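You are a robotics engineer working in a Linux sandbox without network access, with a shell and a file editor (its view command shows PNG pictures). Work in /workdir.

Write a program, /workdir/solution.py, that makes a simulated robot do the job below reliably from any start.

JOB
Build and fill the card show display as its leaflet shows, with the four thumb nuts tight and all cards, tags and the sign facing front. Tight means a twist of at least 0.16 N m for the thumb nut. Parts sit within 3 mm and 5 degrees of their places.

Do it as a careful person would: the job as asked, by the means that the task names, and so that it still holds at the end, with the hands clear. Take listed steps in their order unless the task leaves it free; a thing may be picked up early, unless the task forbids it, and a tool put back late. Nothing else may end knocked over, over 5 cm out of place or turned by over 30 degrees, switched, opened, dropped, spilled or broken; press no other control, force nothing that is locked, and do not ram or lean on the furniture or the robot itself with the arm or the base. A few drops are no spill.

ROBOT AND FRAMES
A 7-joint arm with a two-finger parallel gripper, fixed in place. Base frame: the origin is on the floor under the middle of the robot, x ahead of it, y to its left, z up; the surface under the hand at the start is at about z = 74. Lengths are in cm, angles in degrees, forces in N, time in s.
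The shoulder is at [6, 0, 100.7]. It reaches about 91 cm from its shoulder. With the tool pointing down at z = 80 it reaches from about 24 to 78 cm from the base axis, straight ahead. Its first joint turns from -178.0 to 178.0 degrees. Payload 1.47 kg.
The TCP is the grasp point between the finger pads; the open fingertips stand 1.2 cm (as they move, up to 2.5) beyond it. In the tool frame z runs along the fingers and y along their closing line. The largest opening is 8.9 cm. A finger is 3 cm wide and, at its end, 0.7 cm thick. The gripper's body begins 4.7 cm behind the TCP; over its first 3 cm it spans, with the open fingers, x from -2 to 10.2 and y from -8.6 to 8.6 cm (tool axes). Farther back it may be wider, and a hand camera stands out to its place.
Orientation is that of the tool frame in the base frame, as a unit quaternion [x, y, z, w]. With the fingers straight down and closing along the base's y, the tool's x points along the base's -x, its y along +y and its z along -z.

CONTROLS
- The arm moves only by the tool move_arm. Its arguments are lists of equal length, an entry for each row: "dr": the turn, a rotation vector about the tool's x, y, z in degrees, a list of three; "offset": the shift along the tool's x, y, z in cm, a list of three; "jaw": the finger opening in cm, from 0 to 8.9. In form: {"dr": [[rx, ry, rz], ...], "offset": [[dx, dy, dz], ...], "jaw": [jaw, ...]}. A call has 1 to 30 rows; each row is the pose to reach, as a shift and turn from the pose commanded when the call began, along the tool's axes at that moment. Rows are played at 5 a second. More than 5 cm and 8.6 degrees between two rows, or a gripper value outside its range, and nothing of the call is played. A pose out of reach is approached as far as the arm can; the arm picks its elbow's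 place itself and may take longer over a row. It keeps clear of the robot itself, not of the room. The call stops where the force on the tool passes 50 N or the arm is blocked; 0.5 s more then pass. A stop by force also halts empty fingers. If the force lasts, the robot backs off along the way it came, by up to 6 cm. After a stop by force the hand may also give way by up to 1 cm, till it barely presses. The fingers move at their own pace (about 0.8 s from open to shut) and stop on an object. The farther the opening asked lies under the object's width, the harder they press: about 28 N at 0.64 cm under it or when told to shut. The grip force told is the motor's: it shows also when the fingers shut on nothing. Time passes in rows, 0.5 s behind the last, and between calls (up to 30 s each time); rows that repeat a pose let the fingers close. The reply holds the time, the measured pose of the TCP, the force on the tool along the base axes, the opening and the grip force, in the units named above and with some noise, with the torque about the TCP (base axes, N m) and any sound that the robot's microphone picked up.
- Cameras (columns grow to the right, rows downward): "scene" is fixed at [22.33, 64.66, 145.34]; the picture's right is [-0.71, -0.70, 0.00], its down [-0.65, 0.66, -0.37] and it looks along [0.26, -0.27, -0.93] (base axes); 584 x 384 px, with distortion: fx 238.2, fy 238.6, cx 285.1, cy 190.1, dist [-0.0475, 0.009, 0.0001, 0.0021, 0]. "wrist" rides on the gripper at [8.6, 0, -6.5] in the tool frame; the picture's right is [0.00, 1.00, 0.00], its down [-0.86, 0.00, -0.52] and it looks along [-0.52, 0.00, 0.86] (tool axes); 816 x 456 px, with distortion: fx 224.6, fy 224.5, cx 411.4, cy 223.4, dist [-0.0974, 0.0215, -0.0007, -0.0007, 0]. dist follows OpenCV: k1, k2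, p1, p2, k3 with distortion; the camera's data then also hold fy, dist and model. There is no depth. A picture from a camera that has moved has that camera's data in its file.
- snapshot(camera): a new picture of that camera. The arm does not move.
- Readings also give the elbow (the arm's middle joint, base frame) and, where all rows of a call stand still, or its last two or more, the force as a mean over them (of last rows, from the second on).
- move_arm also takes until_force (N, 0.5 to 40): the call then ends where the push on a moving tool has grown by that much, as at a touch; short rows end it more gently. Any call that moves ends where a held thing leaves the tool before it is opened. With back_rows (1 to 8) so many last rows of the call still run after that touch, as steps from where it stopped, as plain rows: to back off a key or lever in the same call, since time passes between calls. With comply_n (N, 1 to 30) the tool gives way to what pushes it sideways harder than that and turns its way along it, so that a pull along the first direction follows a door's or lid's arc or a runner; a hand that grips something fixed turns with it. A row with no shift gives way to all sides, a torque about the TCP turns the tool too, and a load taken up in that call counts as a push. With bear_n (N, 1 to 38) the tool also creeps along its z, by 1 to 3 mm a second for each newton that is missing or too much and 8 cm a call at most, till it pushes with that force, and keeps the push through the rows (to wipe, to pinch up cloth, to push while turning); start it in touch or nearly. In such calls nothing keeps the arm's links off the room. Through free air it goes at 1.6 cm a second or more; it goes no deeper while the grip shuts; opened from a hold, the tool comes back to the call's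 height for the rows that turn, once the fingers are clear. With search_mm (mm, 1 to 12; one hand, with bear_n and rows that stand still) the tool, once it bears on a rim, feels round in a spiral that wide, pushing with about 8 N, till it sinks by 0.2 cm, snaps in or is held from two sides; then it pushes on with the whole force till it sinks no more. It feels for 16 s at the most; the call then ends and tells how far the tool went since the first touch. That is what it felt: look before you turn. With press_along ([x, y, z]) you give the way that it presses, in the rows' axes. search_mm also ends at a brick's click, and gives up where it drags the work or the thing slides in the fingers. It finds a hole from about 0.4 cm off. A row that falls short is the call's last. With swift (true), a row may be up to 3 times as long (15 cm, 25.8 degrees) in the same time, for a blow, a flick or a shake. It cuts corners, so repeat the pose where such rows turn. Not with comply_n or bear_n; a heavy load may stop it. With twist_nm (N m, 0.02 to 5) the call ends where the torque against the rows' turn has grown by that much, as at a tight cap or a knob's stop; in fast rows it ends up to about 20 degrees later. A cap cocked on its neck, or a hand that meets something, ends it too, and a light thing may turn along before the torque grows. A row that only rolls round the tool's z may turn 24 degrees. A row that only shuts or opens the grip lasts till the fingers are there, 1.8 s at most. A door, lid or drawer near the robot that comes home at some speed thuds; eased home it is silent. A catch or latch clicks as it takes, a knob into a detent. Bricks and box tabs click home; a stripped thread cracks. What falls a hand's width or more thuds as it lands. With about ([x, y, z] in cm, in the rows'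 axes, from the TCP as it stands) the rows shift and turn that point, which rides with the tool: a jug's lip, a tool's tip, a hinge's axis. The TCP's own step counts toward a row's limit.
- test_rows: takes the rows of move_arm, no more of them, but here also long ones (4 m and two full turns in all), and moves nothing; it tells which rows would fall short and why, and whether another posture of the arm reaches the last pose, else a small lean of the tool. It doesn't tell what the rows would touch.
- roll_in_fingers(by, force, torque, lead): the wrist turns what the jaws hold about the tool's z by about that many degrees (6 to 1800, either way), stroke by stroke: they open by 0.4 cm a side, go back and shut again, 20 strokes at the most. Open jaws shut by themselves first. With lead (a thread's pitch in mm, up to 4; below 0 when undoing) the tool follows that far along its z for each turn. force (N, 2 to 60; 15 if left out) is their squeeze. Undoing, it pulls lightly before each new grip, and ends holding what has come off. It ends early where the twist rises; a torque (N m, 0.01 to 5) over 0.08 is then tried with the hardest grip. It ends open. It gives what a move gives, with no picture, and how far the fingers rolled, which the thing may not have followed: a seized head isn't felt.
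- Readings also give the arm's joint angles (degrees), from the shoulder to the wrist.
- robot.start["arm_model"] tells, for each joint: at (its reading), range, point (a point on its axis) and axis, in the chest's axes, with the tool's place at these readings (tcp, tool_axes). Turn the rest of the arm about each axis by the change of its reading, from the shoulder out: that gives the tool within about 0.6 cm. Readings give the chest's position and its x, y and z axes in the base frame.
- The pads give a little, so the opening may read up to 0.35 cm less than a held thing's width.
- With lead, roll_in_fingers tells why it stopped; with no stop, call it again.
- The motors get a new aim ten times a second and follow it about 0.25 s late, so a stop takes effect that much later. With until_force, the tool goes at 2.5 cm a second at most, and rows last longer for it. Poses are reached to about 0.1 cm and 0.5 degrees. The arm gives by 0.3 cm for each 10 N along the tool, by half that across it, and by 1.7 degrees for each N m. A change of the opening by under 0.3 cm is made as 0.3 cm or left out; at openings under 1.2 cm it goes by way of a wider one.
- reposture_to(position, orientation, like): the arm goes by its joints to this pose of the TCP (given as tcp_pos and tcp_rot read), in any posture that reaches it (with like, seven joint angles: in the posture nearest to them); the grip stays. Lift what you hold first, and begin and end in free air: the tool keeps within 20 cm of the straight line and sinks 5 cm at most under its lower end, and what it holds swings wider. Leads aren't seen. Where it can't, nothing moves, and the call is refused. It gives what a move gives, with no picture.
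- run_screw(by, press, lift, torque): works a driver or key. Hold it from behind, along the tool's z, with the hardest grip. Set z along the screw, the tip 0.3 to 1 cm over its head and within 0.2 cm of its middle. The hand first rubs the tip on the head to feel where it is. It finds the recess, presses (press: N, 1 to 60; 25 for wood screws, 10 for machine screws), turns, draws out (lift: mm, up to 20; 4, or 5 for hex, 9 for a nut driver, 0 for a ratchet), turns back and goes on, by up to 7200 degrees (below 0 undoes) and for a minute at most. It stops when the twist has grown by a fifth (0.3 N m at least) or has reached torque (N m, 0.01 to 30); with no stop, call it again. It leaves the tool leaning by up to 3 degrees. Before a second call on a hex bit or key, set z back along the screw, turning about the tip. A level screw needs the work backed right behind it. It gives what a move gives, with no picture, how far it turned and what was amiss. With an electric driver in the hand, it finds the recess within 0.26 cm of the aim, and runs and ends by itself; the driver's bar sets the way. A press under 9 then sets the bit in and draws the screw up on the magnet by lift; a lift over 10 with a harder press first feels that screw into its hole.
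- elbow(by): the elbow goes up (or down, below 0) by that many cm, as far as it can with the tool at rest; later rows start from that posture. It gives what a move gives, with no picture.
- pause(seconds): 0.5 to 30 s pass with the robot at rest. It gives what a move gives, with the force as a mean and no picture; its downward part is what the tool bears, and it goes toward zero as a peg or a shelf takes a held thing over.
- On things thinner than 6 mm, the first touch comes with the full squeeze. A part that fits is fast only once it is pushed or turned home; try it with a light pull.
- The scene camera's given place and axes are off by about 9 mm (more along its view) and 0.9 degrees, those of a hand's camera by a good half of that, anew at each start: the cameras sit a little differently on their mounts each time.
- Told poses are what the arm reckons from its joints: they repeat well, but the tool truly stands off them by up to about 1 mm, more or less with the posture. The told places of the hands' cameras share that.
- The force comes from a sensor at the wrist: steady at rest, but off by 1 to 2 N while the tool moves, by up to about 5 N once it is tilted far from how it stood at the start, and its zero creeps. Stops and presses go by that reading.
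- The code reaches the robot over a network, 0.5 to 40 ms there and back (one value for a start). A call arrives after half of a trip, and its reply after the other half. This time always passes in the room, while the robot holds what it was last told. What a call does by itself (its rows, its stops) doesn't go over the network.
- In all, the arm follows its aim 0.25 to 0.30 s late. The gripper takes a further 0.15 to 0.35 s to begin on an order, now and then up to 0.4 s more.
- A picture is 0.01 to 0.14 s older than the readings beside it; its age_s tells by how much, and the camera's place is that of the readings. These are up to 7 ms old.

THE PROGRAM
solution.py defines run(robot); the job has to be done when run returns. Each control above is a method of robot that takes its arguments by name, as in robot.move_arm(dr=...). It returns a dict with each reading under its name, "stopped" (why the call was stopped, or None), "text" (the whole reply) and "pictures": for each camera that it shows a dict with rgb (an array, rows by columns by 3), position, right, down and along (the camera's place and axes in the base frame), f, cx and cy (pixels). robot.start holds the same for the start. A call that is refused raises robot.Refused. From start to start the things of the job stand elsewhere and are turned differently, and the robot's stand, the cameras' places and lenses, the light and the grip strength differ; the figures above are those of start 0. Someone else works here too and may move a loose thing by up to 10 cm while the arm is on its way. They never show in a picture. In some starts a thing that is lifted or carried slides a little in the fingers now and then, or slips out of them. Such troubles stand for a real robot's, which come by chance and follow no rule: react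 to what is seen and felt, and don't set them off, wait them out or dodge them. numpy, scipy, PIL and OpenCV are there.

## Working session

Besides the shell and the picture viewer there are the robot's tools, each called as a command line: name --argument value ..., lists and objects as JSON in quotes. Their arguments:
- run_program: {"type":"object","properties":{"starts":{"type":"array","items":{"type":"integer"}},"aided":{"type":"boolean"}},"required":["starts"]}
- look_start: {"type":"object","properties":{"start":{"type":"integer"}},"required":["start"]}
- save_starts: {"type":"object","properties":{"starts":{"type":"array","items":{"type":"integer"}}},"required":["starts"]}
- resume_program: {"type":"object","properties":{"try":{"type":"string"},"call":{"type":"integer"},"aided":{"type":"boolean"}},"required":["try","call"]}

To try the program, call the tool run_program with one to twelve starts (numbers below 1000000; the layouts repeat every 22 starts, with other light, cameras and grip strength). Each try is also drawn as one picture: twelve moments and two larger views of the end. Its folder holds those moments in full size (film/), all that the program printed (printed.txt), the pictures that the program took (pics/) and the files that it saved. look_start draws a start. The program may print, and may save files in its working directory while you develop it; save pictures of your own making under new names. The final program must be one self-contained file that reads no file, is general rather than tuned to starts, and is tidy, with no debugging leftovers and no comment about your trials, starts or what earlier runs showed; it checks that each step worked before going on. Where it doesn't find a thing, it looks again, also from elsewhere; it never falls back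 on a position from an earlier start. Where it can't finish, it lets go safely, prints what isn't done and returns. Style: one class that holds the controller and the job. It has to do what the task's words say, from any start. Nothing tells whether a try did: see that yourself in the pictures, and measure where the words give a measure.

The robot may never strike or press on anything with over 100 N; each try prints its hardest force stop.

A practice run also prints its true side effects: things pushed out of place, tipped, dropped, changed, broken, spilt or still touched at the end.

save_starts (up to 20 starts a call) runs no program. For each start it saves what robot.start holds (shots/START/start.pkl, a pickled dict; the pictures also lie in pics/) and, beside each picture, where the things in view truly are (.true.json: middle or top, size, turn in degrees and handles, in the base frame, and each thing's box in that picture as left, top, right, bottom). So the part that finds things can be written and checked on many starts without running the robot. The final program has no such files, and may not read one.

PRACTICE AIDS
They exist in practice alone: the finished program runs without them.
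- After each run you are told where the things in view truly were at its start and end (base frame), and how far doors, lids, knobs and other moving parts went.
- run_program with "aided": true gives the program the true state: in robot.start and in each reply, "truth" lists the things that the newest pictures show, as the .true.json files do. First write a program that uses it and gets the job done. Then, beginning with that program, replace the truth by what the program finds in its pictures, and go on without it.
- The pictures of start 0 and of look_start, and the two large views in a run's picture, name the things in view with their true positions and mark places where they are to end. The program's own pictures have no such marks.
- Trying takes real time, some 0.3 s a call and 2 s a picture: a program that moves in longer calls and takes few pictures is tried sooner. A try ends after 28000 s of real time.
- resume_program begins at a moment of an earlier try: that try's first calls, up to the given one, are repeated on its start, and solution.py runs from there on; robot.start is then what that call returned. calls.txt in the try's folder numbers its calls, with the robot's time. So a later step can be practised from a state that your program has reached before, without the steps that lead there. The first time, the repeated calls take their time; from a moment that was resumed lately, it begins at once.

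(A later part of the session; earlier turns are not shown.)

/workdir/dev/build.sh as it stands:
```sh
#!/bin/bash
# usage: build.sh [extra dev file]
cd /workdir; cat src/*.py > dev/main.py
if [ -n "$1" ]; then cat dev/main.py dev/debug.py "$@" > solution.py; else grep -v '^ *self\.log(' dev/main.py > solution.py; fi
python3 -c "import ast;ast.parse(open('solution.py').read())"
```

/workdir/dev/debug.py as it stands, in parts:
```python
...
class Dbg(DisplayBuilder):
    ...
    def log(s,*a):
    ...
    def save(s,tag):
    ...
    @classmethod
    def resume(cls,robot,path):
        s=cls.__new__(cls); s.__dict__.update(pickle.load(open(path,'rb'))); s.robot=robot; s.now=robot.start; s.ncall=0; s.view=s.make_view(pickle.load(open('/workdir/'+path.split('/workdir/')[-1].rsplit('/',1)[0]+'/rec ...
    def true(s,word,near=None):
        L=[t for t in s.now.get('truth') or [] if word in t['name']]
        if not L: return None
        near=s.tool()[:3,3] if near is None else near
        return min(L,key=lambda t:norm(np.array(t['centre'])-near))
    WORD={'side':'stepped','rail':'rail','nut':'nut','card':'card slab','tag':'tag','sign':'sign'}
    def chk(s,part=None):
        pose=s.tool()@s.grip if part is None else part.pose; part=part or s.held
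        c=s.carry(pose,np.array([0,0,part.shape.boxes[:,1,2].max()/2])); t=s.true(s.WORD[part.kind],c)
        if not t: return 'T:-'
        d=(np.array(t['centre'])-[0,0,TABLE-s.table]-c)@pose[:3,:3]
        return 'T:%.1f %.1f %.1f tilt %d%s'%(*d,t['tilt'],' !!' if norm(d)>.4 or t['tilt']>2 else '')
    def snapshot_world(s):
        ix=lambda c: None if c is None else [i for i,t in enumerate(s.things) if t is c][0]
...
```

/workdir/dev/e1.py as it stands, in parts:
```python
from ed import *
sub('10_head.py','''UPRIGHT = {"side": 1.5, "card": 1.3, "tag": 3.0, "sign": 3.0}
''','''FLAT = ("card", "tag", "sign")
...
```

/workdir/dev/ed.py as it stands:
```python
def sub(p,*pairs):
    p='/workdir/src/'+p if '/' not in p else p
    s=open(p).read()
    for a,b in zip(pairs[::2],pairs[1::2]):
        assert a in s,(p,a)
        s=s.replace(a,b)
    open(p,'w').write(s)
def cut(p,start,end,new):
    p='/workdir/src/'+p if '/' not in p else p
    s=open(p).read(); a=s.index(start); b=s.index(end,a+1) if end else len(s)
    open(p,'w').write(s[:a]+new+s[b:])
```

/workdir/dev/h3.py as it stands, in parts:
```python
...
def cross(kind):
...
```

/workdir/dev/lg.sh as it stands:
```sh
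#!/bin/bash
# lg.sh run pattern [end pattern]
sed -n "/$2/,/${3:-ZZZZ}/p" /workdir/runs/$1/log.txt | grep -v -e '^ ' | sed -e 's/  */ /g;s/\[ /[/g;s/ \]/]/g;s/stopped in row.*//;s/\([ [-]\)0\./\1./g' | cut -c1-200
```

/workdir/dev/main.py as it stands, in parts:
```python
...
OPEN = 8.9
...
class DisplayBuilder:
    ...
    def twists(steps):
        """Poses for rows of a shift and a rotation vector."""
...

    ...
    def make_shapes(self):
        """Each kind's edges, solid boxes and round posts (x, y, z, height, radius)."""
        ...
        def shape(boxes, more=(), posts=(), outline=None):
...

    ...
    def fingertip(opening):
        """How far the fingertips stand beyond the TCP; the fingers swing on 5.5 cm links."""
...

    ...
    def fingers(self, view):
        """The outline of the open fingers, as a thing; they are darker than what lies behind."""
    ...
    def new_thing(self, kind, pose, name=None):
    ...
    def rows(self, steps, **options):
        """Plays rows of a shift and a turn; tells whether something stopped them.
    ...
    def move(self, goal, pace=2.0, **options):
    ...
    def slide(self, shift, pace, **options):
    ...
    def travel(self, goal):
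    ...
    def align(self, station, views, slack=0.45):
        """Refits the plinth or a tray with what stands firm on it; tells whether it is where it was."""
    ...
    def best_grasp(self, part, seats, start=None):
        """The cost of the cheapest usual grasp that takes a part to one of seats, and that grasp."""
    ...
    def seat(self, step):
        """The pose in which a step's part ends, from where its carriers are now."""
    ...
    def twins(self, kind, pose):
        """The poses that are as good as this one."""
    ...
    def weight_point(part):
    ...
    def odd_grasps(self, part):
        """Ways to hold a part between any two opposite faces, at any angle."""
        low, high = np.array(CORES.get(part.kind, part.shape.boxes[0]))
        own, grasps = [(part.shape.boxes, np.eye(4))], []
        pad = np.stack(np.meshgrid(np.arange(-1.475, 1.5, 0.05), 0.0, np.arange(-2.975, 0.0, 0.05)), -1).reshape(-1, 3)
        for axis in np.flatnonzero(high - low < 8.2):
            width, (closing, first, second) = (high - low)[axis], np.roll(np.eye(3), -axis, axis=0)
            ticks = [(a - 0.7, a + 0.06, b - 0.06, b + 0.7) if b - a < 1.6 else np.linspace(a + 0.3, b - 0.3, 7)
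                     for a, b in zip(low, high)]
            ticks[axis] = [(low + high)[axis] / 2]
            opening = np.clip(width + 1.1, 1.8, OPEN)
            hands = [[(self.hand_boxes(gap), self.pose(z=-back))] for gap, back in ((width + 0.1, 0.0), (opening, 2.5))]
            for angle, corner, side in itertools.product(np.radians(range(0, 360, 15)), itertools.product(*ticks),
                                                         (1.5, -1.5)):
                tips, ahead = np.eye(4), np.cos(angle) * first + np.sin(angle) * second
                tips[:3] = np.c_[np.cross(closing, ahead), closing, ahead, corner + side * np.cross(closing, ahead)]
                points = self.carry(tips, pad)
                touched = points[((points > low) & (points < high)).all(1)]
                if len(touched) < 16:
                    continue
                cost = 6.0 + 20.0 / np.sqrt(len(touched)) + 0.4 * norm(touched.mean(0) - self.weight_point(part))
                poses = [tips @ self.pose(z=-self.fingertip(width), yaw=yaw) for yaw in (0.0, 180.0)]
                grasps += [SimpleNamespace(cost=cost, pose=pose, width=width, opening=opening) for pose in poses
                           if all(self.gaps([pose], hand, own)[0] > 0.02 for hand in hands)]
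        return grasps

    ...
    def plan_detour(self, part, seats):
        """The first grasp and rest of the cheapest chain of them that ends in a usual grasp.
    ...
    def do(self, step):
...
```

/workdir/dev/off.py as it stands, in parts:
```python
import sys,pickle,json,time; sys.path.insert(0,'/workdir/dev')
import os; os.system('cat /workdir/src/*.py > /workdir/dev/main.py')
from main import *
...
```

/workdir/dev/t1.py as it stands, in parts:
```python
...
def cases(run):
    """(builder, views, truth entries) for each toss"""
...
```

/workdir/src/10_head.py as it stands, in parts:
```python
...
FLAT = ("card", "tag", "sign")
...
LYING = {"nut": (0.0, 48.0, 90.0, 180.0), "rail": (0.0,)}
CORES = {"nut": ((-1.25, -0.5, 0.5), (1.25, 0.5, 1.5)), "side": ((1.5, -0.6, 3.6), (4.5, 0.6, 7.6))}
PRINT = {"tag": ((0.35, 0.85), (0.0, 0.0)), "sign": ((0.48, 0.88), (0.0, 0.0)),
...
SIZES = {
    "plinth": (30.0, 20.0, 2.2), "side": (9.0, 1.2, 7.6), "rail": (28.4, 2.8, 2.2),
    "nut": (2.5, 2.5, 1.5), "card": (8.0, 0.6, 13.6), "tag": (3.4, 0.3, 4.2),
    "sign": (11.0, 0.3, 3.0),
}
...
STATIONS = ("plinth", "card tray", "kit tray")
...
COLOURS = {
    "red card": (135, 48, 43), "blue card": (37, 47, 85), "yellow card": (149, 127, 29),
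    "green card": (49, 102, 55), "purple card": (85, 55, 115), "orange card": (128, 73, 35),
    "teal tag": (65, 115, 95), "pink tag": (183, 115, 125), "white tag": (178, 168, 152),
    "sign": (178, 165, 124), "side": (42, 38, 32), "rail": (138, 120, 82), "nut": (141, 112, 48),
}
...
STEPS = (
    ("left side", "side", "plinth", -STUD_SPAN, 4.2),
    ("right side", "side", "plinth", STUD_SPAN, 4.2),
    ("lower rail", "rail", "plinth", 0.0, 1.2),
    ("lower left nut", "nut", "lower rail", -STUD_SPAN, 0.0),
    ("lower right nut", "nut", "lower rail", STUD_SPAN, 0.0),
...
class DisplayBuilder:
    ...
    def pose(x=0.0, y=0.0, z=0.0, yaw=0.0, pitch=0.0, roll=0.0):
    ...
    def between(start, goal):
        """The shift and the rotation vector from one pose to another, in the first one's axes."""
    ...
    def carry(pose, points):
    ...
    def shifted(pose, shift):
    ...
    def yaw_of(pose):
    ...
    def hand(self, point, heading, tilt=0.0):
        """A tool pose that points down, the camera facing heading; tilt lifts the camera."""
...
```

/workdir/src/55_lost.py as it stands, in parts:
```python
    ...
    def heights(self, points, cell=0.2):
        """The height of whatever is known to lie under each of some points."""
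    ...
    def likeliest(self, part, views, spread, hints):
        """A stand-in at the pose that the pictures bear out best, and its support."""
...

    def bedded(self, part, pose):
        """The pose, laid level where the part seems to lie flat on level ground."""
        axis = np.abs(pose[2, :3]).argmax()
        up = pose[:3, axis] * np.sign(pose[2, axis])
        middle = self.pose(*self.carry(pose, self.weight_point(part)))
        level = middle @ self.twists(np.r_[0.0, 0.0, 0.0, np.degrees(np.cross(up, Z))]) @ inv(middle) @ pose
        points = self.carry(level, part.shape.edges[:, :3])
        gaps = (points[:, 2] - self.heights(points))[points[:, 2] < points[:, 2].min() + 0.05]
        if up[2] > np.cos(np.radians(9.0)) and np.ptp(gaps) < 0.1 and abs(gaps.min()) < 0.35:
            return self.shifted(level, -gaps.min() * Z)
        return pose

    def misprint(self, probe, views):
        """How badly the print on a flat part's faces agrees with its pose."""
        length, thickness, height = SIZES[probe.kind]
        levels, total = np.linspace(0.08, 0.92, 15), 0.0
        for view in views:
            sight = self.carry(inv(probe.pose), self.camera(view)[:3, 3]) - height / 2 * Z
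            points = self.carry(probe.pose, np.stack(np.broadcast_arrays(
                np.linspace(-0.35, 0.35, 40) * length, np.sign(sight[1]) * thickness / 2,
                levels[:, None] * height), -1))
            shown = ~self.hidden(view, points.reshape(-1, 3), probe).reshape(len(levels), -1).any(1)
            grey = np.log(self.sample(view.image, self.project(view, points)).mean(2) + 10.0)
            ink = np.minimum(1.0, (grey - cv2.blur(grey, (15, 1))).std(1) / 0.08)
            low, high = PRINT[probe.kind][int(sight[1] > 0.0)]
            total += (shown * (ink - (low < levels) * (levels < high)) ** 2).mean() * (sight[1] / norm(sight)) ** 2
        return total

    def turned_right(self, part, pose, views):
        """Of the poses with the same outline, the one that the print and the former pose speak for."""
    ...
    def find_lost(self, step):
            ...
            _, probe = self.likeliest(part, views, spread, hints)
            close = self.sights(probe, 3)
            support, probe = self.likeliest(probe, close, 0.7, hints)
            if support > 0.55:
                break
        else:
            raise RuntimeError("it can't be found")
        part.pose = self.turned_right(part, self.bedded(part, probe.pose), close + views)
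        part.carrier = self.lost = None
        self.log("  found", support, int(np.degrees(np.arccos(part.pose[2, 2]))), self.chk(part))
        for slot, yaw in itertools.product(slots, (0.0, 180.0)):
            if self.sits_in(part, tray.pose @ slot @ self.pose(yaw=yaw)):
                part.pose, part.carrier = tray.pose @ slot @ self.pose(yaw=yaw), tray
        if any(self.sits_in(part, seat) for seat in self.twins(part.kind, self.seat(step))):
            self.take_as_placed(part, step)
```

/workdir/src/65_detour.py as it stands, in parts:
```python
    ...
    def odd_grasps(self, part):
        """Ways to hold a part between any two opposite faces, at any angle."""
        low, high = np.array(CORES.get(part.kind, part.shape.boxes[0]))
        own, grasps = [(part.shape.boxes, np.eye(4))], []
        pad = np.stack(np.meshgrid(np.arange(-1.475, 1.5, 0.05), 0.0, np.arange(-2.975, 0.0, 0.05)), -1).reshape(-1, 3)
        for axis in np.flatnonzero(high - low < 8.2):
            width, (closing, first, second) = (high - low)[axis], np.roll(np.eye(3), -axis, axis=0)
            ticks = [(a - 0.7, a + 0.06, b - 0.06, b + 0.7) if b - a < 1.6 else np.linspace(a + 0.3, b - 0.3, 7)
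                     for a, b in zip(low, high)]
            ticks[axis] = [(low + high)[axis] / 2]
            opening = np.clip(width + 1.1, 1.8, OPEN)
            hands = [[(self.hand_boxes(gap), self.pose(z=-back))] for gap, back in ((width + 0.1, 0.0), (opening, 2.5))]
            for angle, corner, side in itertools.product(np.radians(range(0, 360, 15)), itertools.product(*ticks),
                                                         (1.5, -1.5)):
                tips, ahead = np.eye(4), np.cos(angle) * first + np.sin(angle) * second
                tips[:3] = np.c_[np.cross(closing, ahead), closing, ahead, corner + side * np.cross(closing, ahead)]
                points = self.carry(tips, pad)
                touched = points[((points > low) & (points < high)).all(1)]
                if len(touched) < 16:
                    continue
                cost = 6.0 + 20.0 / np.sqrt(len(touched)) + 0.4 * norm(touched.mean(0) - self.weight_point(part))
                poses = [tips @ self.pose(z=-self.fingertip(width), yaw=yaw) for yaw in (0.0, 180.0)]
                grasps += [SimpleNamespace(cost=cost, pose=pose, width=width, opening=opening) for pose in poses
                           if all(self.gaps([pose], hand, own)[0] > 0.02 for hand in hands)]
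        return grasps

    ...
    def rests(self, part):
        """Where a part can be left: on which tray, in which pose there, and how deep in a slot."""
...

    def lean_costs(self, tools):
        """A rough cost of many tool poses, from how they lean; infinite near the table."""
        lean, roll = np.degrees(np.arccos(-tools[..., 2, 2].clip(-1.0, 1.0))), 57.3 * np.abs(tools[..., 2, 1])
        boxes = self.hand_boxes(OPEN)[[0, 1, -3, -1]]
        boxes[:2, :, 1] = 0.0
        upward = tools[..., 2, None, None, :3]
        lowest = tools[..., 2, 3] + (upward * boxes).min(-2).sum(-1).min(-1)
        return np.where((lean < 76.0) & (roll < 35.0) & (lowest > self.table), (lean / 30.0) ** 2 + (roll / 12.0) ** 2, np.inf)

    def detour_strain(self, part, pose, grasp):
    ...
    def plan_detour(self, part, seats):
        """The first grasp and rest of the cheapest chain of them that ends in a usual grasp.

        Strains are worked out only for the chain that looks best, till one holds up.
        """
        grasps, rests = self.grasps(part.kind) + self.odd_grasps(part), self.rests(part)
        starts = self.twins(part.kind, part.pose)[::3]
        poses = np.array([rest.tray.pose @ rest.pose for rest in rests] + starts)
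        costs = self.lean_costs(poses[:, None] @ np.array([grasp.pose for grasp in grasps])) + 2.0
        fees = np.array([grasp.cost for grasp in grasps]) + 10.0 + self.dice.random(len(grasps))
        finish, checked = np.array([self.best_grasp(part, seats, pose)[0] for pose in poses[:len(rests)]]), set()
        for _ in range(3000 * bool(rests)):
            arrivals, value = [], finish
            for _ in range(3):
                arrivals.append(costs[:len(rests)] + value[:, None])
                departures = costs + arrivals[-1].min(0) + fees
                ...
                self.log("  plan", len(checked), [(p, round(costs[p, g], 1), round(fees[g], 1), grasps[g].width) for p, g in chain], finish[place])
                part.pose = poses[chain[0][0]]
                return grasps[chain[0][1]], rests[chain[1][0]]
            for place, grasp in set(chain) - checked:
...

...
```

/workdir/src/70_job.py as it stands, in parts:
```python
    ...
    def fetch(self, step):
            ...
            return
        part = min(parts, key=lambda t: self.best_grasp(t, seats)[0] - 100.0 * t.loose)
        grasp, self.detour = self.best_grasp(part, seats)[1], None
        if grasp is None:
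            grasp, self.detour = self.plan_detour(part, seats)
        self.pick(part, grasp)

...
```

```bash
cd /workdir/dev; cat > /tmp/e.py <<'EOF'
import sys; sys.path.insert(0,'/workdir/dev')
from ed import *
sub('70_job.py',' - 100.0 * t.loose','')
sub('55_lost.py','''        part.carrier = self.lost = None
''','''        part.name, part.carrier, self.lost = None if part.kind in COLOURS else part.name, None, None
''')
EOF
python3 /tmp/e.py; cat > t6.py <<'EOF'
from t1 import *
WORD={'side':'stepped','rail':'rail','nut':'nut','card':'card slab','tag':'tag','sign':'sign'}
only=sys.argv[2].split(',') if len(sys.argv)>2 else None
for s in sys.argv[1].split(','):
    extra=[]
    for k,b,views in cases('021_start%s'%s):
        b.shapes=b.make_shapes(); b.dice=np.random.default_rng(1); L=[]; b.log=lambda *a:L.append(a)
        for t in b.things: t.shape=b.shapes[t.kind]
        p=b.lost
        if only and p.kind not in only: continue
        b.things+=extra
        for kind in STATIONS:
            if norm(b.named[kind].pose[:2,3]-p.pose[:2,3])<25: b.align(b.named[kind],views,1.2)
        t0=time.time(); sup,q=b.likeliest(p,views,5.0,[]); t1=time.time()
        p.pose=b.turned_right(p,b.bedded(p,q.pose),views); b.lost=None; p.carrier=None
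        c=b.carry(p.pose,np.array([0,0,q.shape.boxes[:,1,2].max()/2]))
        T=[t for v in views for t in v.truth if WORD[p.kind] in t['name']]; t=min(T,key=lambda t:norm(np.array(t['centre'])-c),default=None)
        pr=[l[1] for l in L if l[0]=='  print']
        print(s,k,p.kind,'%.0fs sup %.2f'%(t1-t0,sup),'tilt %.0f yaw %.0f'%(np.degrees(np.arccos(p.pose[2,2])),b.yaw_of(p.pose)),'|',t and (np.round(np.array(t['centre'])-c,1),t['tilt'],t['yaw']),*pr,end=' ')
        extra.append(b.new_thing(p.kind,p.pose))
        st={'side':STEPS[0],'tag':STEPS[8],'sign':STEPS[11],'card':STEPS[12]}.get(p.kind); seats=[b.seat(st)] if st else []
        c,g=b.best_grasp(p,seats)
        if g is not None: print('usual %.1f'%c); continue
        try: g,r=b.plan_detour(p,seats); print('%.0fs'%(time.time()-t1),L[-1][1],str(L[-1][2]).replace('np.float64','').replace('np.int64','').replace('(','').replace(')',''),'depth',r.depth,'lean',*[int(np.degrees(np.arcsin(-x[2,0]))) for x in (p.pose@g.pose,r.pose@g.pose)])
        except RuntimeError as e: print('%.0fs'%(time.time()-t1),e)
EOF
(python3 t6.py 0,3 > /tmp/a.txt 2>&1 &  python3 t6.py 6,9,13 > /tmp/b.txt 2>&1; wait); cat /tmp/a.txt /tmp/b.txt | sed 's/array//;s/  */ /g' | cut -c1-230
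```

```text
0 0 nut 5s sup 0.94 tilt 0 yaw -69 | (([-9.5, -6.3, 0.1]), 0, 135.0) usual 2.8
0 1 nut 5s sup 0.91 tilt 0 yaw -66 | (([-5.1, -6.4, 0.1]), 0, 135.0) usual 0.7
0 2 nut 5s sup 0.87 tilt 180 yaw 107 | (([ 0.1, -0.1, 0.1]), 180, 169.0) 6s 2263 [70, 5.0, 18.1, 2.5, 42, 1.3, 18.1, 2.5, 42, 2.1, 17.4, 2.5, 46, 0.6, 17.4, 2.5, 46, 4.9, 17.4, 2.5, 33, 1.2, 17.4, 2.5] depth 0.0 lean -59 30
0 3 side 6s sup 0.78 tilt 0 yaw 44 | (([ 0.1, -0.1, 0.1]), 0, -46.0) usual 0.3
0 4 sign 6s sup 0.92 tilt 90 yaw -44 | (([ 0.2, -0. , -0. ]), 90, -44.0) [1.82 0.22 2.34 1.88] 2s it can't be grasped where it is
0 5 tag 5s sup 0.93 tilt 3 yaw -44 | (([ 0.2, -0.1, 0.1]), 1, -45.0) [-0.03 0.06 0.11 0.08] usual 1.2
0 6 tag 5s sup 0.86 tilt 116 yaw -44 | (([0.2, 0. , 0. ]), 112, -45.0) [1.25 0.03 0.08 1.28] 7s 1860 [54, 7.1, 19.3, 3.4, 28, 2.1, 19.3, 3.4, 28, 4.9, 20.9, 3.4, 1, 3.6, 20.9, 3.4] depth 0.0 lean -41 -14
0 7 card 5s sup 0.50 tilt 2 yaw -44 | (([ 0.1, 0.1, -1. ]), 0, -45.0) [-0.04 0.16 0.16 0.06] 3s 466 [2, 0.7, 19.7, 0.6, 0, 0.7, 19.7, 0.6] depth 1.6 lean 0 0
0 8 card 5s sup 0.80 tilt 0 yaw -47 | (([ 0.2, -0.1, 0. ]), 0, -48.0) [-0.01 0.21 0.2 0.1 ] usual 3.7
3 0 nut 6s sup 0.70 tilt 90 yaw -24 | (([-0., -0., -0.]), 90, 157.0) 5s 118 [64, 1.8, 17.4, 2.5, 22, 6.2, 17.4, 2.5] depth 0.0 lean 29 -59
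3 1 nut 5s sup 0.90 tilt 0 yaw -59 | (([-11.8, -10.9, 0.5]), 90, 157.0) usual 0.3
3 2 nut 5s sup 0.66 tilt 90 yaw -146 | (([-7.5, -8.7, 0. ]), 90, 157.0) 4s 13 [64, 1.3, 17.3, 2.5, 22, 6.2, 17.3, 2.5] depth 0.0 lean 30 -59
3 3 side 6s sup 0.71 tilt 0 yaw 43 | (([-0. , 0. , 0.2]), 0, -47.0) usual 0.2
3 4 sign 5s sup 0.90 tilt 100 yaw -45 | (([ 0. , -0. , -0.2]), 90, -45.0) [2.2 1.88 1.81 0.28] 2s it can't be grasped where it is
3 5 tag 5s sup 0.77 tilt 0 yaw -52 | (([0.1, 0.1, 0.1]), 1, -52.0) [-0.02 0.13 0.16 0.11] usual 1.1
3 6 tag 5s sup 0.88 tilt 115 yaw -42 | (([0., 0., 0.]), 109, -43.0) [1.22 0.06 0.11 1.25] 6s 1550 [38, 6.4, 19.7, 3.4, 28, 2.3, 19.7, 3.4, 28, 2.9, 21.3, 3.4, 1, 4.6, 21.3, 3.4] depth 0.0 lean 40 14
3 7 card 6s sup 0.84 tilt 0 yaw -43 | (([-0., 0., 0.]), 0, -43.0) [0.01 0.2 0.21 0.12] usual 2.3
3 8 card 5s sup 0.86 tilt 14 yaw -46 | (([0.1, 0. , 0. ]), 14, -46.0) [0.03 0.11 0.14 0.15] usual 2.8
6 0 nut 5s sup 0.74 tilt 52 yaw 110 | (([-10. , -9.5, -0.3]), 0, 135.0) 5s 1062 [70, 3.0, 22.0, 1.0, 20, 1.4, 22.0, 1.0] depth 0.0 lean -22 29
6 1 nut 5s sup 0.86 tilt 0 yaw -152 | (([-13.5, -13.8, 0.1]), 0, 135.0) usual 0.5
6 2 nut 5s sup 0.83 tilt 0 yaw -138 | (([ 0. , -0. , 0.1]), 0, 134.0) usual 0.8
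6 3 side 6s sup 0.55 tilt 0 yaw 45 | (([ 0.1, -0.1, 0.2]), 0, -45.0) usual 0.3
6 4 sign 5s sup 0.85 tilt 1 yaw -41 | (([ 0.2, -0. , 0. ]), 1, -41.0) [-0.01 0.11 0.15 0.22] usual 5.1
6 5 tag 5s sup 0.87 tilt 117 yaw -47 | (([0.2, 0. , 0.1]), 110, -48.0) [1.16 0. 0.05 1.2 ] 9s 3249 [34, 2.1, 18.4, 3.4, 13, 3.6, 18.4, 3.4, 13, 0.5, 17.3, 4.2, 11, 0.8, 17.3, 4.2, 11, 6.2, 21.3, 3.4, 1, 4.6, 21.3, 3.4] depth 0.0 l
6 6 tag 5s sup 0.87 tilt 2 yaw -45 | (([ 0.1, -0. , 0. ]), 0, -45.0) [-0.03 0.07 0.13 0.08] usual 1.3
6 7 card 6s sup 0.73 tilt 24 yaw -45 | (([0.1, 0.1, 0.2]), 24, -45.0) [0.15 0.31 0.34 0.44] 2s 366 [2, 0.4, 21.6, 8.0, 1, 1.4, 21.6, 8.0] depth 1.6 lean -8 14
6 8 card 5s sup 0.77 tilt 1 yaw -45 | (([ 0. , -0. , 0.1]), 0, -45.0) [0.01 0.15 0.15 0.11] usual 1.3
9 0 nut 5s sup 0.82 tilt 180 yaw 79 | (([ 0.4, -2.8, 0. ]), 0, 164.0) 8s 1879 [70, 5.5, 18.3, 2.5, 57, 2.9, 18.3, 2.5, 57, 6.3, 20.4, 2.5, 34, 6.6, 20.4, 2.5] depth 0.0 lean -59 30
9 1 side 5s sup 0.71 tilt 9 yaw 50 | (([-0.1, 0. , 0.1]), 8, -40.0) usual 0.4
9 2 sign 5s sup 0.93 tilt 109 yaw -44 | (([-0. , -0.1, 0.2]), 111, -45.0) [ 1.13 -0. 0.05 1.16] 2s it can't be grasped where it is
9 3 tag 5s sup 0.85 tilt 117 yaw -42 | (([ 0. , -0. , 0.1]), 108, -42.0) [1.19 0.05 0.09 1.05] 11s 4089 [34, 0.9, 21.0, 3.4, 13, 1.3, 21.0, 3.4, 13, 2.2, 20.6, 4.2, 15, 2.3, 20.6, 4.2, 15, 6.0, 20.5, 3.4, 0, 4.0, 20.5, 3.4] depth 
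9 4 tag 5s sup 0.74 tilt 0 yaw -46 | (([ 0., -0., 0.]), 0, -46.0) [-0.03 0.11 0.15 0.1 ] usual 2.9
9 5 card 5s sup 0.83 tilt 103 yaw -45 | (([-0. , -0.1, -0.1]), 102, -45.0) [0.31 1.7 1.92 0.37] 2s it can't be grasped where it is
9 6 card 5s sup 0.74 tilt 27 yaw -45 | (([-0.1, -0.1, -0. ]), 27, -45.0) [0.03 0.71 0.71 0.12] 3s 336 [4, 0.9, 21.6, 8.0, 0, 0.8, 21.6, 8.0] depth 1.6 lean -11 14
13 0 nut 5s sup 0.76 tilt 51 yaw -120 | (([-13. , -14.4, -0.3]), 0, 135.0) usual 3.5
13 1 nut 5s sup 0.91 tilt 0 yaw -87 | (([-0. , -0.1, 0. ]), 0, 129.0) usual 2.8
13 2 nut 5s sup 0.93 tilt 0 yaw 65 | (([-3.5, -3.4, 0.1]), 0, 129.0) usual 2.5
13 3 side 6s sup 0.76 tilt 77 yaw 46 | (([-0. , -0.1, 0.1]), 79, -36.0) 3s 168 [2, 1.4, 18.4, 3.0, 0, 4.2, 18.4, 3.0] depth 1.2 lean -16 59
13 4 sign 5s sup 0.94 tilt 75 yaw -44 | (([0. , 0. , 0.1]), 90, -44.0) [0.19 1.77 1.83 2.21] 2s it can't be grasped where it is
13 5 tag 5s sup 0.84 tilt 114 yaw -49 | (([0.1, 0. , 0. ]), 109, -47.0) [1.28 0.03 0.08 1.28] 9s 3248 [38, 3.8, 18.9, 3.4, 30, 1.1, 18.9, 3.4, 30, 0.3, 17.8, 3.4, 10, 4.6, 17.8, 3.4, 10, 11.8, 20.9, 3.4, 1, 3.5, 20.9, 3.4] depth 0
13 6 tag 5s sup 0.94 tilt 92 yaw -44 | (([-0. , 0.1, -0. ]), 92, -44.0) [1.71 0.19 1.4 1.77] 7s 2668 [40, 3.2, 18.7, 4.2, 24, 6.3, 18.7, 4.2, 24, 11.8, 21.3, 3.4, 2, 3.2, 21.3, 3.4] depth 0.0 lean 1 0
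13 7 card 5s sup 0.72 tilt 26 yaw -45 | (([-0. , -0.1, 0.1]), 26, -45.0) [-0.03 0.76 0.74 0.06] 2s 503 [2, 1.3, 22.1, 8.0, 0, 1.5, 22.1, 8.0] depth 1.6 lean 4 30
13 8 card 5s sup 0.84 tilt 26 yaw -45 | (([0. , 0. , 0.1]), 27, -45.0) [0.2 0.44 0.47 0.51] 2s 517 [4, 0.7, 22.3, 8.0, 0, 3.3, 22.3, 8.0] depth 1.6 lean -3 -30
```

```bash
cd /workdir/dev; cat > /tmp/e.py <<'EOF'
import sys; sys.path.insert(0,'/workdir/dev')
from ed import *
cut('55_lost.py','    def bedded','    def misprint','''    def bedded(self, part, pose):
        """The pose, tipped a little till the part rests on what lies under it, if that is near."""
        middle, outline = self.weight_point(part), part.shape.edges[:, :3]
        levers = np.array([norm(np.cross(axis, outline - middle), axis=1).max() for axis in (X, Y, Z)])
        tips = self.dice.normal(0.0, 0.2, (3000, 3)) * self.dice.random((3000, 1))
        turns = Rotation.from_rotvec((tips / levers) @ pose[:3, :3].T * [1.0, 1.0, 0.0]).as_matrix() @ pose[:3, :3]
        points = self.carry(pose, middle) + (outline - middle) @ turns.transpose(0, 2, 1)
        rises = (self.heights(points, 0.1) - points[..., 2]).max(1)
        best = np.argmin(rises + 0.15 * norm(tips, axis=1))
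        if abs(rises[best]) > 0.3:
            return pose
        bedded = np.eye(4)
        bedded[:3] = np.c_[turns[best], self.carry(pose, middle) - turns[best] @ middle + rises[best] * Z]
        return bedded

''')
sub('10_head.py','CORES = {','''GRIP_AXES = {"side": (0, 1), "rail": (1,), "nut": (0,), "card": (0, 1), "tag": (0, 1, 2), "sign": (1, 2)}
CORES = {''')
sub('65_detour.py','for axis in np.flatnonzero(high - low < 8.2):','for axis in GRIP_AXES[part.kind]:')
EOF
python3 /tmp/e.py; cat > t7.py <<'EOF'
from t1 import *
for s in sys.argv[1].split(','):
    for k,b,views in cases('021_start%s'%s):
        b.shapes=b.make_shapes(); b.dice=np.random.default_rng(1); b.log=lambda *a:None
        for t in b.things: t.shape=b.shapes[t.kind]
        p=b.lost
        if p.kind!=sys.argv[2]: continue
        for kind in STATIONS:
            if norm(b.named[kind].pose[:2,3]-p.pose[:2,3])<25: b.align(b.named[kind],views,1.2)
        sup,q=b.likeliest(p,views,5.0,[]); p.pose=b.turned_right(p,b.bedded(p,q.pose),views); b.lost=None; p.carrier=None
        print(s,k,'in tray',b.between(b.named['card tray'].pose,p.pose))
        G=b.odd_grasps(p); GP=np.array([g.pose for g in G]); R=b.rests(p)
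        def feas(pose):
            c=b.lean_costs(pose@GP); I=np.flatnonzero(np.isfinite(c)); return len(I),{i for i in I if np.isfinite(b.detour_strain(p,pose,G[i]))}
        n,F=feas(p.pose); print(len(G),n,len(F),sorted({(G[i].width,int(np.degrees(np.arcsin((p.pose@GP[i])[2,0])))) for i in F}))
        for r in R:
            if r.depth:
                n,F2=feas(r.tray.pose@r.pose); print('  slot',r.pose[:3,3],r.pose[:3,0],n,len(F2),len(F&F2),sum(G[i].width>1 for i in F2),b.best_grasp(p,[b.seat(STEPS[11])],r.tray.pose@r.pose)[0])
EOF
python3 t7.py 0,9 sign
```

```text
0 4 in tray [  5.89   9.91   1.18 -90.43  -0.83   0.21]
5500 441 0 []
  slot [5.6 8.5 0.9] [1. 0. 0.] 1450 231 0 0 4.375821077640679
  slot [5.6 8.5 0.9] [-1.  0.  0.] 1450 231 0 0 4.0391140789535065
9 2 in tray [  6.59   7.7    1.98 109.12  -0.19   0.48]
5500 468 0 []
  slot [5.6 8.5 0.9] [1. 0. 0.] 1464 290 0 0 4.659500988522854
  slot [5.6 8.5 0.9] [-1.  0.  0.] 1464 290 0 0 4.461266448450094
```

```bash
cd /workdir/dev; cat > /tmp/e.py <<'EOF'
import sys; sys.path.insert(0,'/workdir/dev')
from ed import *
sub('65_detour.py','    def lean_costs(','''    def drags(self, part):
        """Where the shut fingers can drag a flat part that lies, and their pose on it."""
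        if part.kind not in FLAT or abs(part.pose[2, 1]) < 0.8:
            return []
        middle, outline = self.weight_point(part), part.shape.edges[:, :3]
        point, yaw = self.carry(part.pose, middle), self.yaw_of(part.pose)
        level = self.pose(yaw=yaw, roll=np.copysign(90.0, part.pose[2, 1]))
        level = self.shifted(level, point - self.carry(level, middle))
        tools = [self.hand(point + SIZES[part.kind][1] / 2 * Z, yaw + heading, tilt) @ self.pose(z=-self.fingertip(0.0))
                 for heading in range(0, 360, 90) for tilt in (0.0, 20.0)]
        strains = [self.strain(self.shifted(tool, 0.6 * Z), part, 0.0) + 5.0 * abs(tool[2, 0]) for tool in tools]
        drags = []
        for heading, length in itertools.product(range(0, 360, 45), (2.0, 3.5, 6.0, 9.0)):
            shift = length * self.pose(yaw=yaw + heading)[:3, 0]
            grounds = self.heights(self.carry(level, outline) + np.linspace(0.3, 1.0, 8)[:, None, None] * shift)
            bed = grounds[-1].max()
            if (np.diff(grounds.max(1)) > 0.05).any() or bed > point[2] or (grounds[-1] > bed - 0.05).mean() < 0.7:
                continue
            drop = (bed + SIZES[part.kind][1] / 2 - point[2]) * Z
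            cost, best = min((strain + self.strain(self.shifted(tool, shift + drop + 0.6 * Z), part, 0.0), number)
                             for number, (strain, tool) in enumerate(zip(strains, tools)))
            drags.append(SimpleNamespace(cost=8.0 + length / 2 + cost, pose=self.shifted(level, shift + drop),
                                         tool=tools[best], shift=shift))
        return drags

    def drag(self, part, way):
        """Drags a lying part into the open with the shut fingers."""
        self.jaw = 0.0
        self.travel(self.shifted(way.tool, 3.0 * Z))
        if not self.slide(-4.0 * Z, 0.1, until_force=3.0):
            raise RuntimeError("it isn't felt where it is seen")
        self.slide(way.shift, 0.25, bear_n=5.0)
        self.log("  dragged", self.between(self.shifted(way.tool, way.shift), self.tool()), *self.fm())
        self.slide(3.0 * Z, 1.0)
        part.pose, self.lost = way.pose, part

    def lean_costs(''',
'''        """The first grasp and rest of the cheapest chain of them that ends in a usual grasp.
''','''        """The start, first grasp and first rest of the cheapest chain that ends in a usual grasp.
''','''        starts = self.twins(part.kind, part.pose)[::3]
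        poses = np.array([rest.tray.pose @ rest.pose for rest in rests] + starts)
''','''        starts = [SimpleNamespace(cost=0.0, pose=pose, tool=None) for pose in self.twins(part.kind, part.pose)[::3]]
        starts += self.drags(part)
        poses = np.array([rest.tray.pose @ rest.pose for rest in rests] + [start.pose for start in starts])
''','''        fees = np''','''        costs[len(rests):] += [[start.cost] for start in starts]
        fees = np''','''                part.pose = poses[chain[0][0]]
                return grasps''','''                return starts[chain[0][0] - len(rests)], grasps''')
sub('70_job.py','''            grasp, self.detour = self.plan_detour(part, seats)
''','''            start, grasp, self.detour = self.plan_detour(part, seats)
            if start.tool is not None:
                return self.drag(part, start)
            part.pose = start.pose
''')
EOF
python3 /tmp/e.py; python3 - <<'EOF'
s=open('/workdir/dev/t6.py').read()
s=s.replace("        extra.append(b.new_thing(p.kind,p.pose))\n","        extra.append(b.new_thing(p.kind,p.pose))\n        if p.kind=='sign': b.things=[t for t in b.things if t.kind!='tag']\n        if p.kind=='card': b.things=[t for t in b.things if t.kind not in('tag','sign')]\n")
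s=s.replace("try: g,r=b.plan_detour(p,seats);","try: st,g,r=b.plan_detour(p,seats); p.pose=st.pose; print(st.tool is not None and st.shift,end='');")
open('/workdir/dev/t6.py','w').write(s)
EOF
(python3 t6.py 0,3,6 sign,tag > /tmp/a.txt 2>&1 &  python3 t6.py 9,13 sign,tag,card > /tmp/b.txt 2>&1; wait); cat /tmp/a.txt /tmp/b.txt | grep -v usual| sed 's/array//;s/  */ /g' | cut -c1-250
```

```text
Traceback (most recent call last):
 File "/workdir/dev/t6.py", line 1, in <module>
 from t1 import *
 File "/workdir/dev/t1.py", line 1, in <module>
 from off import *
 File "/workdir/dev/off.py", line 3, in <module>
 from main import *
SyntaxError: source code string cannot contain null bytes
9 2 sign 5s sup 0.93 tilt 109 yaw -44 | (([-0. , -0.1, 0.2]), 111, -45.0) [ 1.13 -0. 0.05 1.16] 5s it can't be grasped where it is
9 3 tag 5s sup 0.85 tilt 109 yaw -42 | (([ 0. , -0. , -0.1]), 108, -42.0) [1.37 0.06 0.11 1.18] False4s 670 [34, 2.1, 18.0, 3.4, 16, 0.6, 18.0, 3.4, 16, 5.5, 20.9, 3.4, 1, 3.5, 20.9, 3.4] depth 0.0 lean 19 0
9 5 card 5s sup 0.82 tilt 102 yaw -45 | (([-0. , -0.1, 0. ]), 102, -45.0) [0.34 1.76 1.98 0.39] 2s it can't be grasped where it is
9 6 card 5s sup 0.73 tilt 27 yaw -45 | (([-0.1, -0.1, -0.1]), 27, -45.0) [0.03 0.69 0.7 0.12] False2s 359 [4, 0.9, 21.7, 8.0, 0, 0.8, 21.7, 8.0] depth 1.6 lean -11 14
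13 4 sign 5s sup 0.94 tilt 90 yaw -44 | (([ 0. , 0. , -0.1]), 90, -44.0) [0.18 1.83 1.89 2.48] [6.29 6.43 0. ]6s 3741 [20, 21.5, 20.7, 3.0, 10, 6.3, 20.7, 3.0, 10, 1.8, 17.2, 3.0, 13, 1.3, 17.2, 3.0] depth 1.2 lean 29 -60
13 5 tag 5s sup 0.84 tilt 109 yaw -48 | (([0.1, 0. , 0.1]), 109, -47.0) [1.42 0.05 0.1 1.4 ] False4s 756 [42, 1.4, 18.9, 3.4, 32, 0.6, 18.9, 3.4, 32, 5.0, 20.9, 3.4, 1, 3.5, 20.9, 3.4] depth 0.0 lean -19 0
13 6 tag 5s sup 0.95 tilt 86 yaw -45 | (([-0. , 0.1, -0.3]), 92, -44.0) [1.73 0.21 1.39 1.79] False4s 607 [44, 0.9, 17.6, 4.2, 38, 0.1, 17.6, 4.2, 38, 5.0, 20.6, 3.4, 2, 3.2, 20.6, 3.4] depth 0.0 lean -6 0
13 7 card 5s sup 0.69 tilt 26 yaw -45 | (([-0. , -0.1, 0.1]), 26, -45.0) [-0.03 0.76 0.74 0.06] False2s 549 [2, 1.3, 22.4, 8.0, 0, 1.5, 22.4, 8.0] depth 1.6 lean 4 30
13 8 card 5s sup 0.83 tilt 26 yaw -45 | (([0. , 0. , 0.1]), 27, -45.0) [0.47 0.51 0.2 0.44] False3s 572 [4, 0.7, 22.6, 8.0, 0, 3.3, 22.6, 8.0] depth 1.6 lean -3 -30
```

```bash
cd /workdir/dev; cat > /tmp/e.py <<'EOF'
import sys; sys.path.insert(0,'/workdir/dev')
from ed import *
sub('65_detour.py','(2.0, 3.5, 6.0, 9.0)','(1.0, 1.5, 2.0, 2.5, 3.5, 6.0, 9.0)','np.clip(width + 1.1, 1.8, OPEN)','np.clip(width + 0.9, 1.8, OPEN)','cost=8.0 + length / 2 + cost,','cost=8.0 + length / 2 + 4.0 * norm(drop) + cost,')
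sub('/workdir/dev/debug.py',"s.ncall=0; s.view=","s.ncall=0; s.patch(); s.view=","    def true(s,","""    def patch(s):
        s.shapes=s.make_shapes()
        for t in s.things: t.shape=s.shapes[t.kind]
        for k,v in dict(dice=np.random.default_rng(1),width=0.0,detour=None).items(): s.__dict__.setdefault(k,v)
    toss=None
    def pick(s,part,grasp):
        super().pick(part,grasp)
        if s.toss is None or s.detour is not None: return
        (lift,*a),s.toss=s.toss,None
        s.slide(lift*Z,1.5); s.move(s.aim@s.twists(a))
        part.pose=s.tool()@s.grip; s.held=None; s.lost=part; s.jaw=s.width+1.5
        s.rows(np.array([[0,0,-1.5*i,0,0,0] for i in (0,0,0,1,2,3)],float))
        raise RuntimeError('TOSSED')
    def put(s,rest):
        super().put(rest); s.nt+=1; s.save('put%d'%s.nt)
    def find_lost(s,step):
        super().find_lost(step); s.nt+=1; s.save('found%d'%s.nt)
    def true(s,""")
EOF
python3 /tmp/e.py; sed -i "s#import os; os.system('cat /workdir/src/\*.py > /workdir/dev/main.py')#import os; os.system('cat /workdir/src/*.py > /tmp/m\$\$; mv /tmp/m\$\$ /workdir/dev/main.py')#" off.py; grep SAVED ../runs/016_start108/log.txt | tr '\n' ' '
cat > r2.py <<'EOF'
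def run(robot):
    b=Dbg.resume(robot,'/workdir/runs/016_start108/state_upper_right_nut.pkl')
    try:
        for st,toss in zip(STEPS[8:12],((2,0,.7,0,4,0,3),(1,0,-.7,0,-4,0,0),(3,0,.8,0,-5,2,-4),(1,0,.6,0,5,0,0))):
            b.toss=toss; b.do(st); b.save(st[0].replace(' ','_'))
    except Exception: b.log('FAIL',traceback.format_exc()); print(traceback.format_exc()[-300:])
EOF
./build.sh dev/r2.py
```

```text
[80] SAVED explored call 38 [129] SAVED left_side call 65 [180] SAVED right_side call 94 [235] SAVED lower_rail call 126 [429] SAVED lower_left_nut call 161 [617] SAVED lower_right_nut call 192 [726] SAVED upper_rail call 257 [916] SAVED upper_left_nut call 289 [1110] SAVED upper_right_nut call 324 [1156] SAVED teal_tag call 350 [1202] SAVED pink_tag call 375 [1253] SAVED white_tag call 404 [1300] SAVED sign call 430 [1350] SAVED blue_card call 455 [1401] SAVED red_card call 482 [1462] SAVED green_card call 515 [1571] SAVED yellow_card call 574 [1626] SAVED orange_card call 604 [1680] SAVED purple_card call 632 
```

resume_program --try "016_start108" --call 324 --aided true

```text
start 108: the program ran to its end; ended at 1379 s after 117 calls; force stops 0; side effects: none; picture: runs/022_start108/film.png
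truly, at the start (base frame, cm): display plinth middle [39.6, 38.8, 75.1], turned 51.0 degrees; slotted rail middle [65.1, 15.1, 76.0], turned -142.0 degrees; slotted rail middle [68.4, 10.1, 76.0], turned 45.0 degrees; stepped side middle [55.2, 13.4, 80.3], turned -45.0 degrees; stepped side middle [65.1, 23.3, 80.3], turned -45.0 degrees; red card slab middle [16.8, 65.1, 81.7], turned -46.0 degrees; blue card slab middle [6.9, 55.5, 81.7], turned -46.0 degrees; yellow card slab middle [23.4, 71.5, 81.7], turned -46.0 degrees; green card slab middle [13.5, 61.9, 81.7], turned -46.0 degrees; purple card slab middle [20.1, 68.3, 81.7], turned -46.0 degrees; orange card slab middle [10.2, 58.7, 81.7], turned -46.0 degrees; white price tag middle [19.6, 51.0, 77.0], turned -46.0 degrees; pink price tag middle [23.9, 55.2, 77.0], turned -46.0 degrees; teal price tag middle [15.3, 46.9, 77.0], turned -46.0 degrees; display sign middle [29.5, 61.0, 76.4], turned -46.0 degrees; thumb nut middle [46.7, 16.8, 75.6], turned 166.0 degrees
truly, at the end (base frame, cm): display plinth middle [39.6, 38.8, 75.1], turned 51.0 degrees; slotted rail middle [38.7, 39.5, 79.5], turned -129.0 degrees; slotted rail middle [34.0, 43.4, 83.5], turned 52.0 degrees; stepped side middle [44.3, 51.5, 80.2], turned 51.0 degrees; stepped side middle [28.4, 31.4, 80.2], turned 51.0 degrees; red card slab middle [14.8, 58.6, 81.7], turned -60.0 degrees; blue card slab middle [3.2, 52.0, 81.7], turned -60.0 degrees; yellow card slab middle [22.8, 63.1, 81.7], turned -60.0 degrees; green card slab middle [11.5, 56.8, 81.7], turned -60.0 degrees; purple card slab middle [18.8, 60.8, 81.7], turned -60.0 degrees; orange card slab middle [7.1, 54.3, 81.7], turned -60.0 degrees; white price tag middle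 [11.8, 43.2, 75.7], turned -60.0 degrees; pink price tag middle [19.6, 47.5, 77.0], turned -60.0 degrees; teal price tag middle [9.1, 41.6, 77.0], turned -60.0 degrees; display sign middle [26.3, 51.6, 76.4], turned -60.0 degrees; thumb nut middle [41.9, 53.3, 85.3], turned -65.0 degrees
^^^^^^^^^^^^^^^^^^^^^^^^^^^^^^^^^^^^^^^^^^^^
  File "solution.py", line 590, in travel
    self.home_in(goal, 0.25, 1.0)
    ~~~~~~~~~~~~^^^^^^^^^^^^^^^^^
  File "solution.py", line 522, in home_in
    raise RuntimeError("the arm doesn't reach its goal")
RuntimeError: the arm doesn't reach its goal
```

```bash
cd /workdir/dev; ./lg.sh 022_start108 STEP | grep -v -e align -e SAVED | head -60; tail -25 ../runs/022_start108/log.txt | grep -e File
```

```text
[1110] STEP white tag
[1110] pick white tag [. -. 4.15] [-. -. 1.] .3 1.9
[1121] gripped .29 [.85 .09 .51] [.02 .1 -.01] [.01 .01 .04 . .09 -.08] [69. 25.3 6.5 115. -4.6 39.9 123.7]
[1124] lifted .29 [.4 .1 .4] [-.01 .08 -.01] T:0.0 .1 .1 tilt 0
[1128] RETRY TOSSED [('white price tag', [17.4, 49.2, 75.7], -48.0, 107)]
[1130] LOST white tag [19.14 50.67 77.06]
[1143] likeliest [(np.float64(1.38), np.float64(0.85), 65), (np.float64(1.38), np.float64(0.86), 67), (np.float64(1.37), np.float64(0.86), 68), (np.float64(1.36), np.float64(0.84), 68), (np.float64(1.
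[1169] likeliest [(np.float64(1.28), np.float64(0.76), 67), (np.float64(1.28), np.float64(0.75), 70), (np.float64(1.26), np.float64(0.74), 68), (np.float64(1.26), np.float64(0.76), 112), (np.float64(1
[1169] print [2.53 .37 .43 2.1]
[1169] found .76 106 T:-.1 -.0 -.2 tilt 107 !!
[1169] plan 467 [(np.int64(54), np.float64(30.2), np.float64(19.1), np.float64(3.4)), (np.int64(0), np.float64(1.9), np.float64(19.1), np.float64(3.4))] .639
[1197] dragged [-.49 -.05 -.19 -.09 -.4 -.4] [1.1 .7 6.9] [. .16 -.02]
[1199] LOST white tag [12.24 44.4 77.06]
[1214] likeliest [(np.float64(1.39), np.float64(0.87), 111), (np.float64(1.28), np.float64(0.7), 53), (np.float64(1.27), np.float64(0.69), 54), (np.float64(1.25), np.float64(0.67), 55), (np.float64(1.
[1244] likeliest [(np.float64(1.28), np.float64(0.75), 69), (np.float64(1.28), np.float64(0.74), 69), (np.float64(1.25), np.float64(0.74), 111), (np.float64(1.25), np.float64(0.74), 109), (np.float64(
[1244] print [.33 1.99 2.39 .25]
[1244] found .75 110 T:-.1 -.1 -.2 tilt 107 !!
[1244] plan 53 [(np.int64(50), np.float64(6.8), np.float64(18.3), np.float64(3.4)), (np.int64(1), np.float64(4.0), np.float64(18.3), np.float64(3.4))] 3.295
[1244] pick white tag [. 1.94 4.57] [-.91 -.06 .41] 3.4 4.3
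[1260] RETRY the arm doesn't reach its goal [('white price tag', [11.8, 43.2, 75.7], -60.0, 107), ('display sign', [26.3, 51.6, 76.4], -60.0, 9)]
[1267] plan 58 [(np.int64(50), np.float64(6.8), np.float64(18.9), np.float64(3.4)), (np.int64(1), np.float64(4.0), np.float64(18.9), np.float64(3.4))] 3.295
[1267] pick white tag [. 1.94 4.57] [-.91 -.06 .41] 3.4 4.3
[1280] RETRY the arm doesn't reach its goal [('white price tag', [11.8, 43.2, 75.7], -60.0, 107), ('display sign', [26.3, 51.6, 76.4], -60.0, 9)]
[1287] plan 56 [(np.int64(50), np.float64(6.8), np.float64(18.6), np.float64(3.4)), (np.int64(1), np.float64(4.0), np.float64(18.6), np.float64(3.4))] 3.295
[1287] pick white tag [. 1.94 4.57] [-.91 -.06 .41] 3.4 4.3
[1300] RETRY the arm doesn't reach its goal [('white price tag', [11.8, 43.2, 75.7], -60.0, 107), ('display sign', [26.3, 51.6, 76.4], -60.0, 9)]
[1306] plan 54 [(np.int64(50), np.float64(6.8), np.float64(18.3), np.float64(3.4)), (np.int64(1), np.float64(4.0), np.float64(18.3), np.float64(3.4))] 3.295
[1306] pick white tag [. 1.94 4.57] [-.91 -.06 .41] 3.4 4.3
[1319] RETRY the arm doesn't reach its goal [('white price tag', [11.8, 43.2, 75.7], -60.0, 107), ('display sign', [26.3, 51.6, 76.4], -60.0, 9)]
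[1326] plan 58 [(np.int64(50), np.float64(6.8), np.float64(19.1), np.float64(3.4)), (np.int64(1), np.float64(4.0), np.float64(19.1), np.float64(3.4))] 3.295
[1326] pick white tag [. 1.94 4.57] [-.91 -.06 .41] 3.4 4.3
[1339] RETRY the arm doesn't reach its goal [('white price tag', [11.8, 43.2, 75.7], -60.0, 107), ('display sign', [26.3, 51.6, 76.4], -60.0, 9)]
[1346] plan 56 [(np.int64(50), np.float64(6.8), np.float64(18.5), np.float64(3.4)), (np.int64(1), np.float64(4.0), np.float64(18.5), np.float64(3.4))] 3.295
[1346] pick white tag [. 1.94 4.57] [-.91 -.06 .41] 3.4 4.3
[1359] RETRY the arm doesn't reach its goal [('white price tag', [11.8, 43.2, 75.7], -60.0, 107), ('display sign', [26.3, 51.6, 76.4], -60.0, 9)]
[1366] plan 59 [(np.int64(50), np.float64(6.8), np.float64(18.9), np.float64(3.4)), (np.int64(1), np.float64(4.0), np.float64(18.9), np.float64(3.4))] 3.295
[1366] pick white tag [. 1.94 4.57] [-.91 -.06 .41] 3.4 4.3
[1379] RETRY the arm doesn't reach its goal [('white price tag', [11.8, 43.2, 75.7], -60.0, 107), ('display sign', [26.3, 51.6, 76.4], -60.0, 9)]
[1379] FAIL Traceback (most recent call last):
RuntimeError: the arm doesn't reach its goal

  File "solution.py", line 1931, in do
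  File "solution.py", line 1914, in attempt
  File "solution.py", line 1901, in fetch
  File "solution.py", line 2008, in pick
  File "solution.py", line 1431, in pick
  File "solution.py", line 1413, in approach
  File "solution.py", line 590, in travel
  File "solution.py", line 522, in home_in
```

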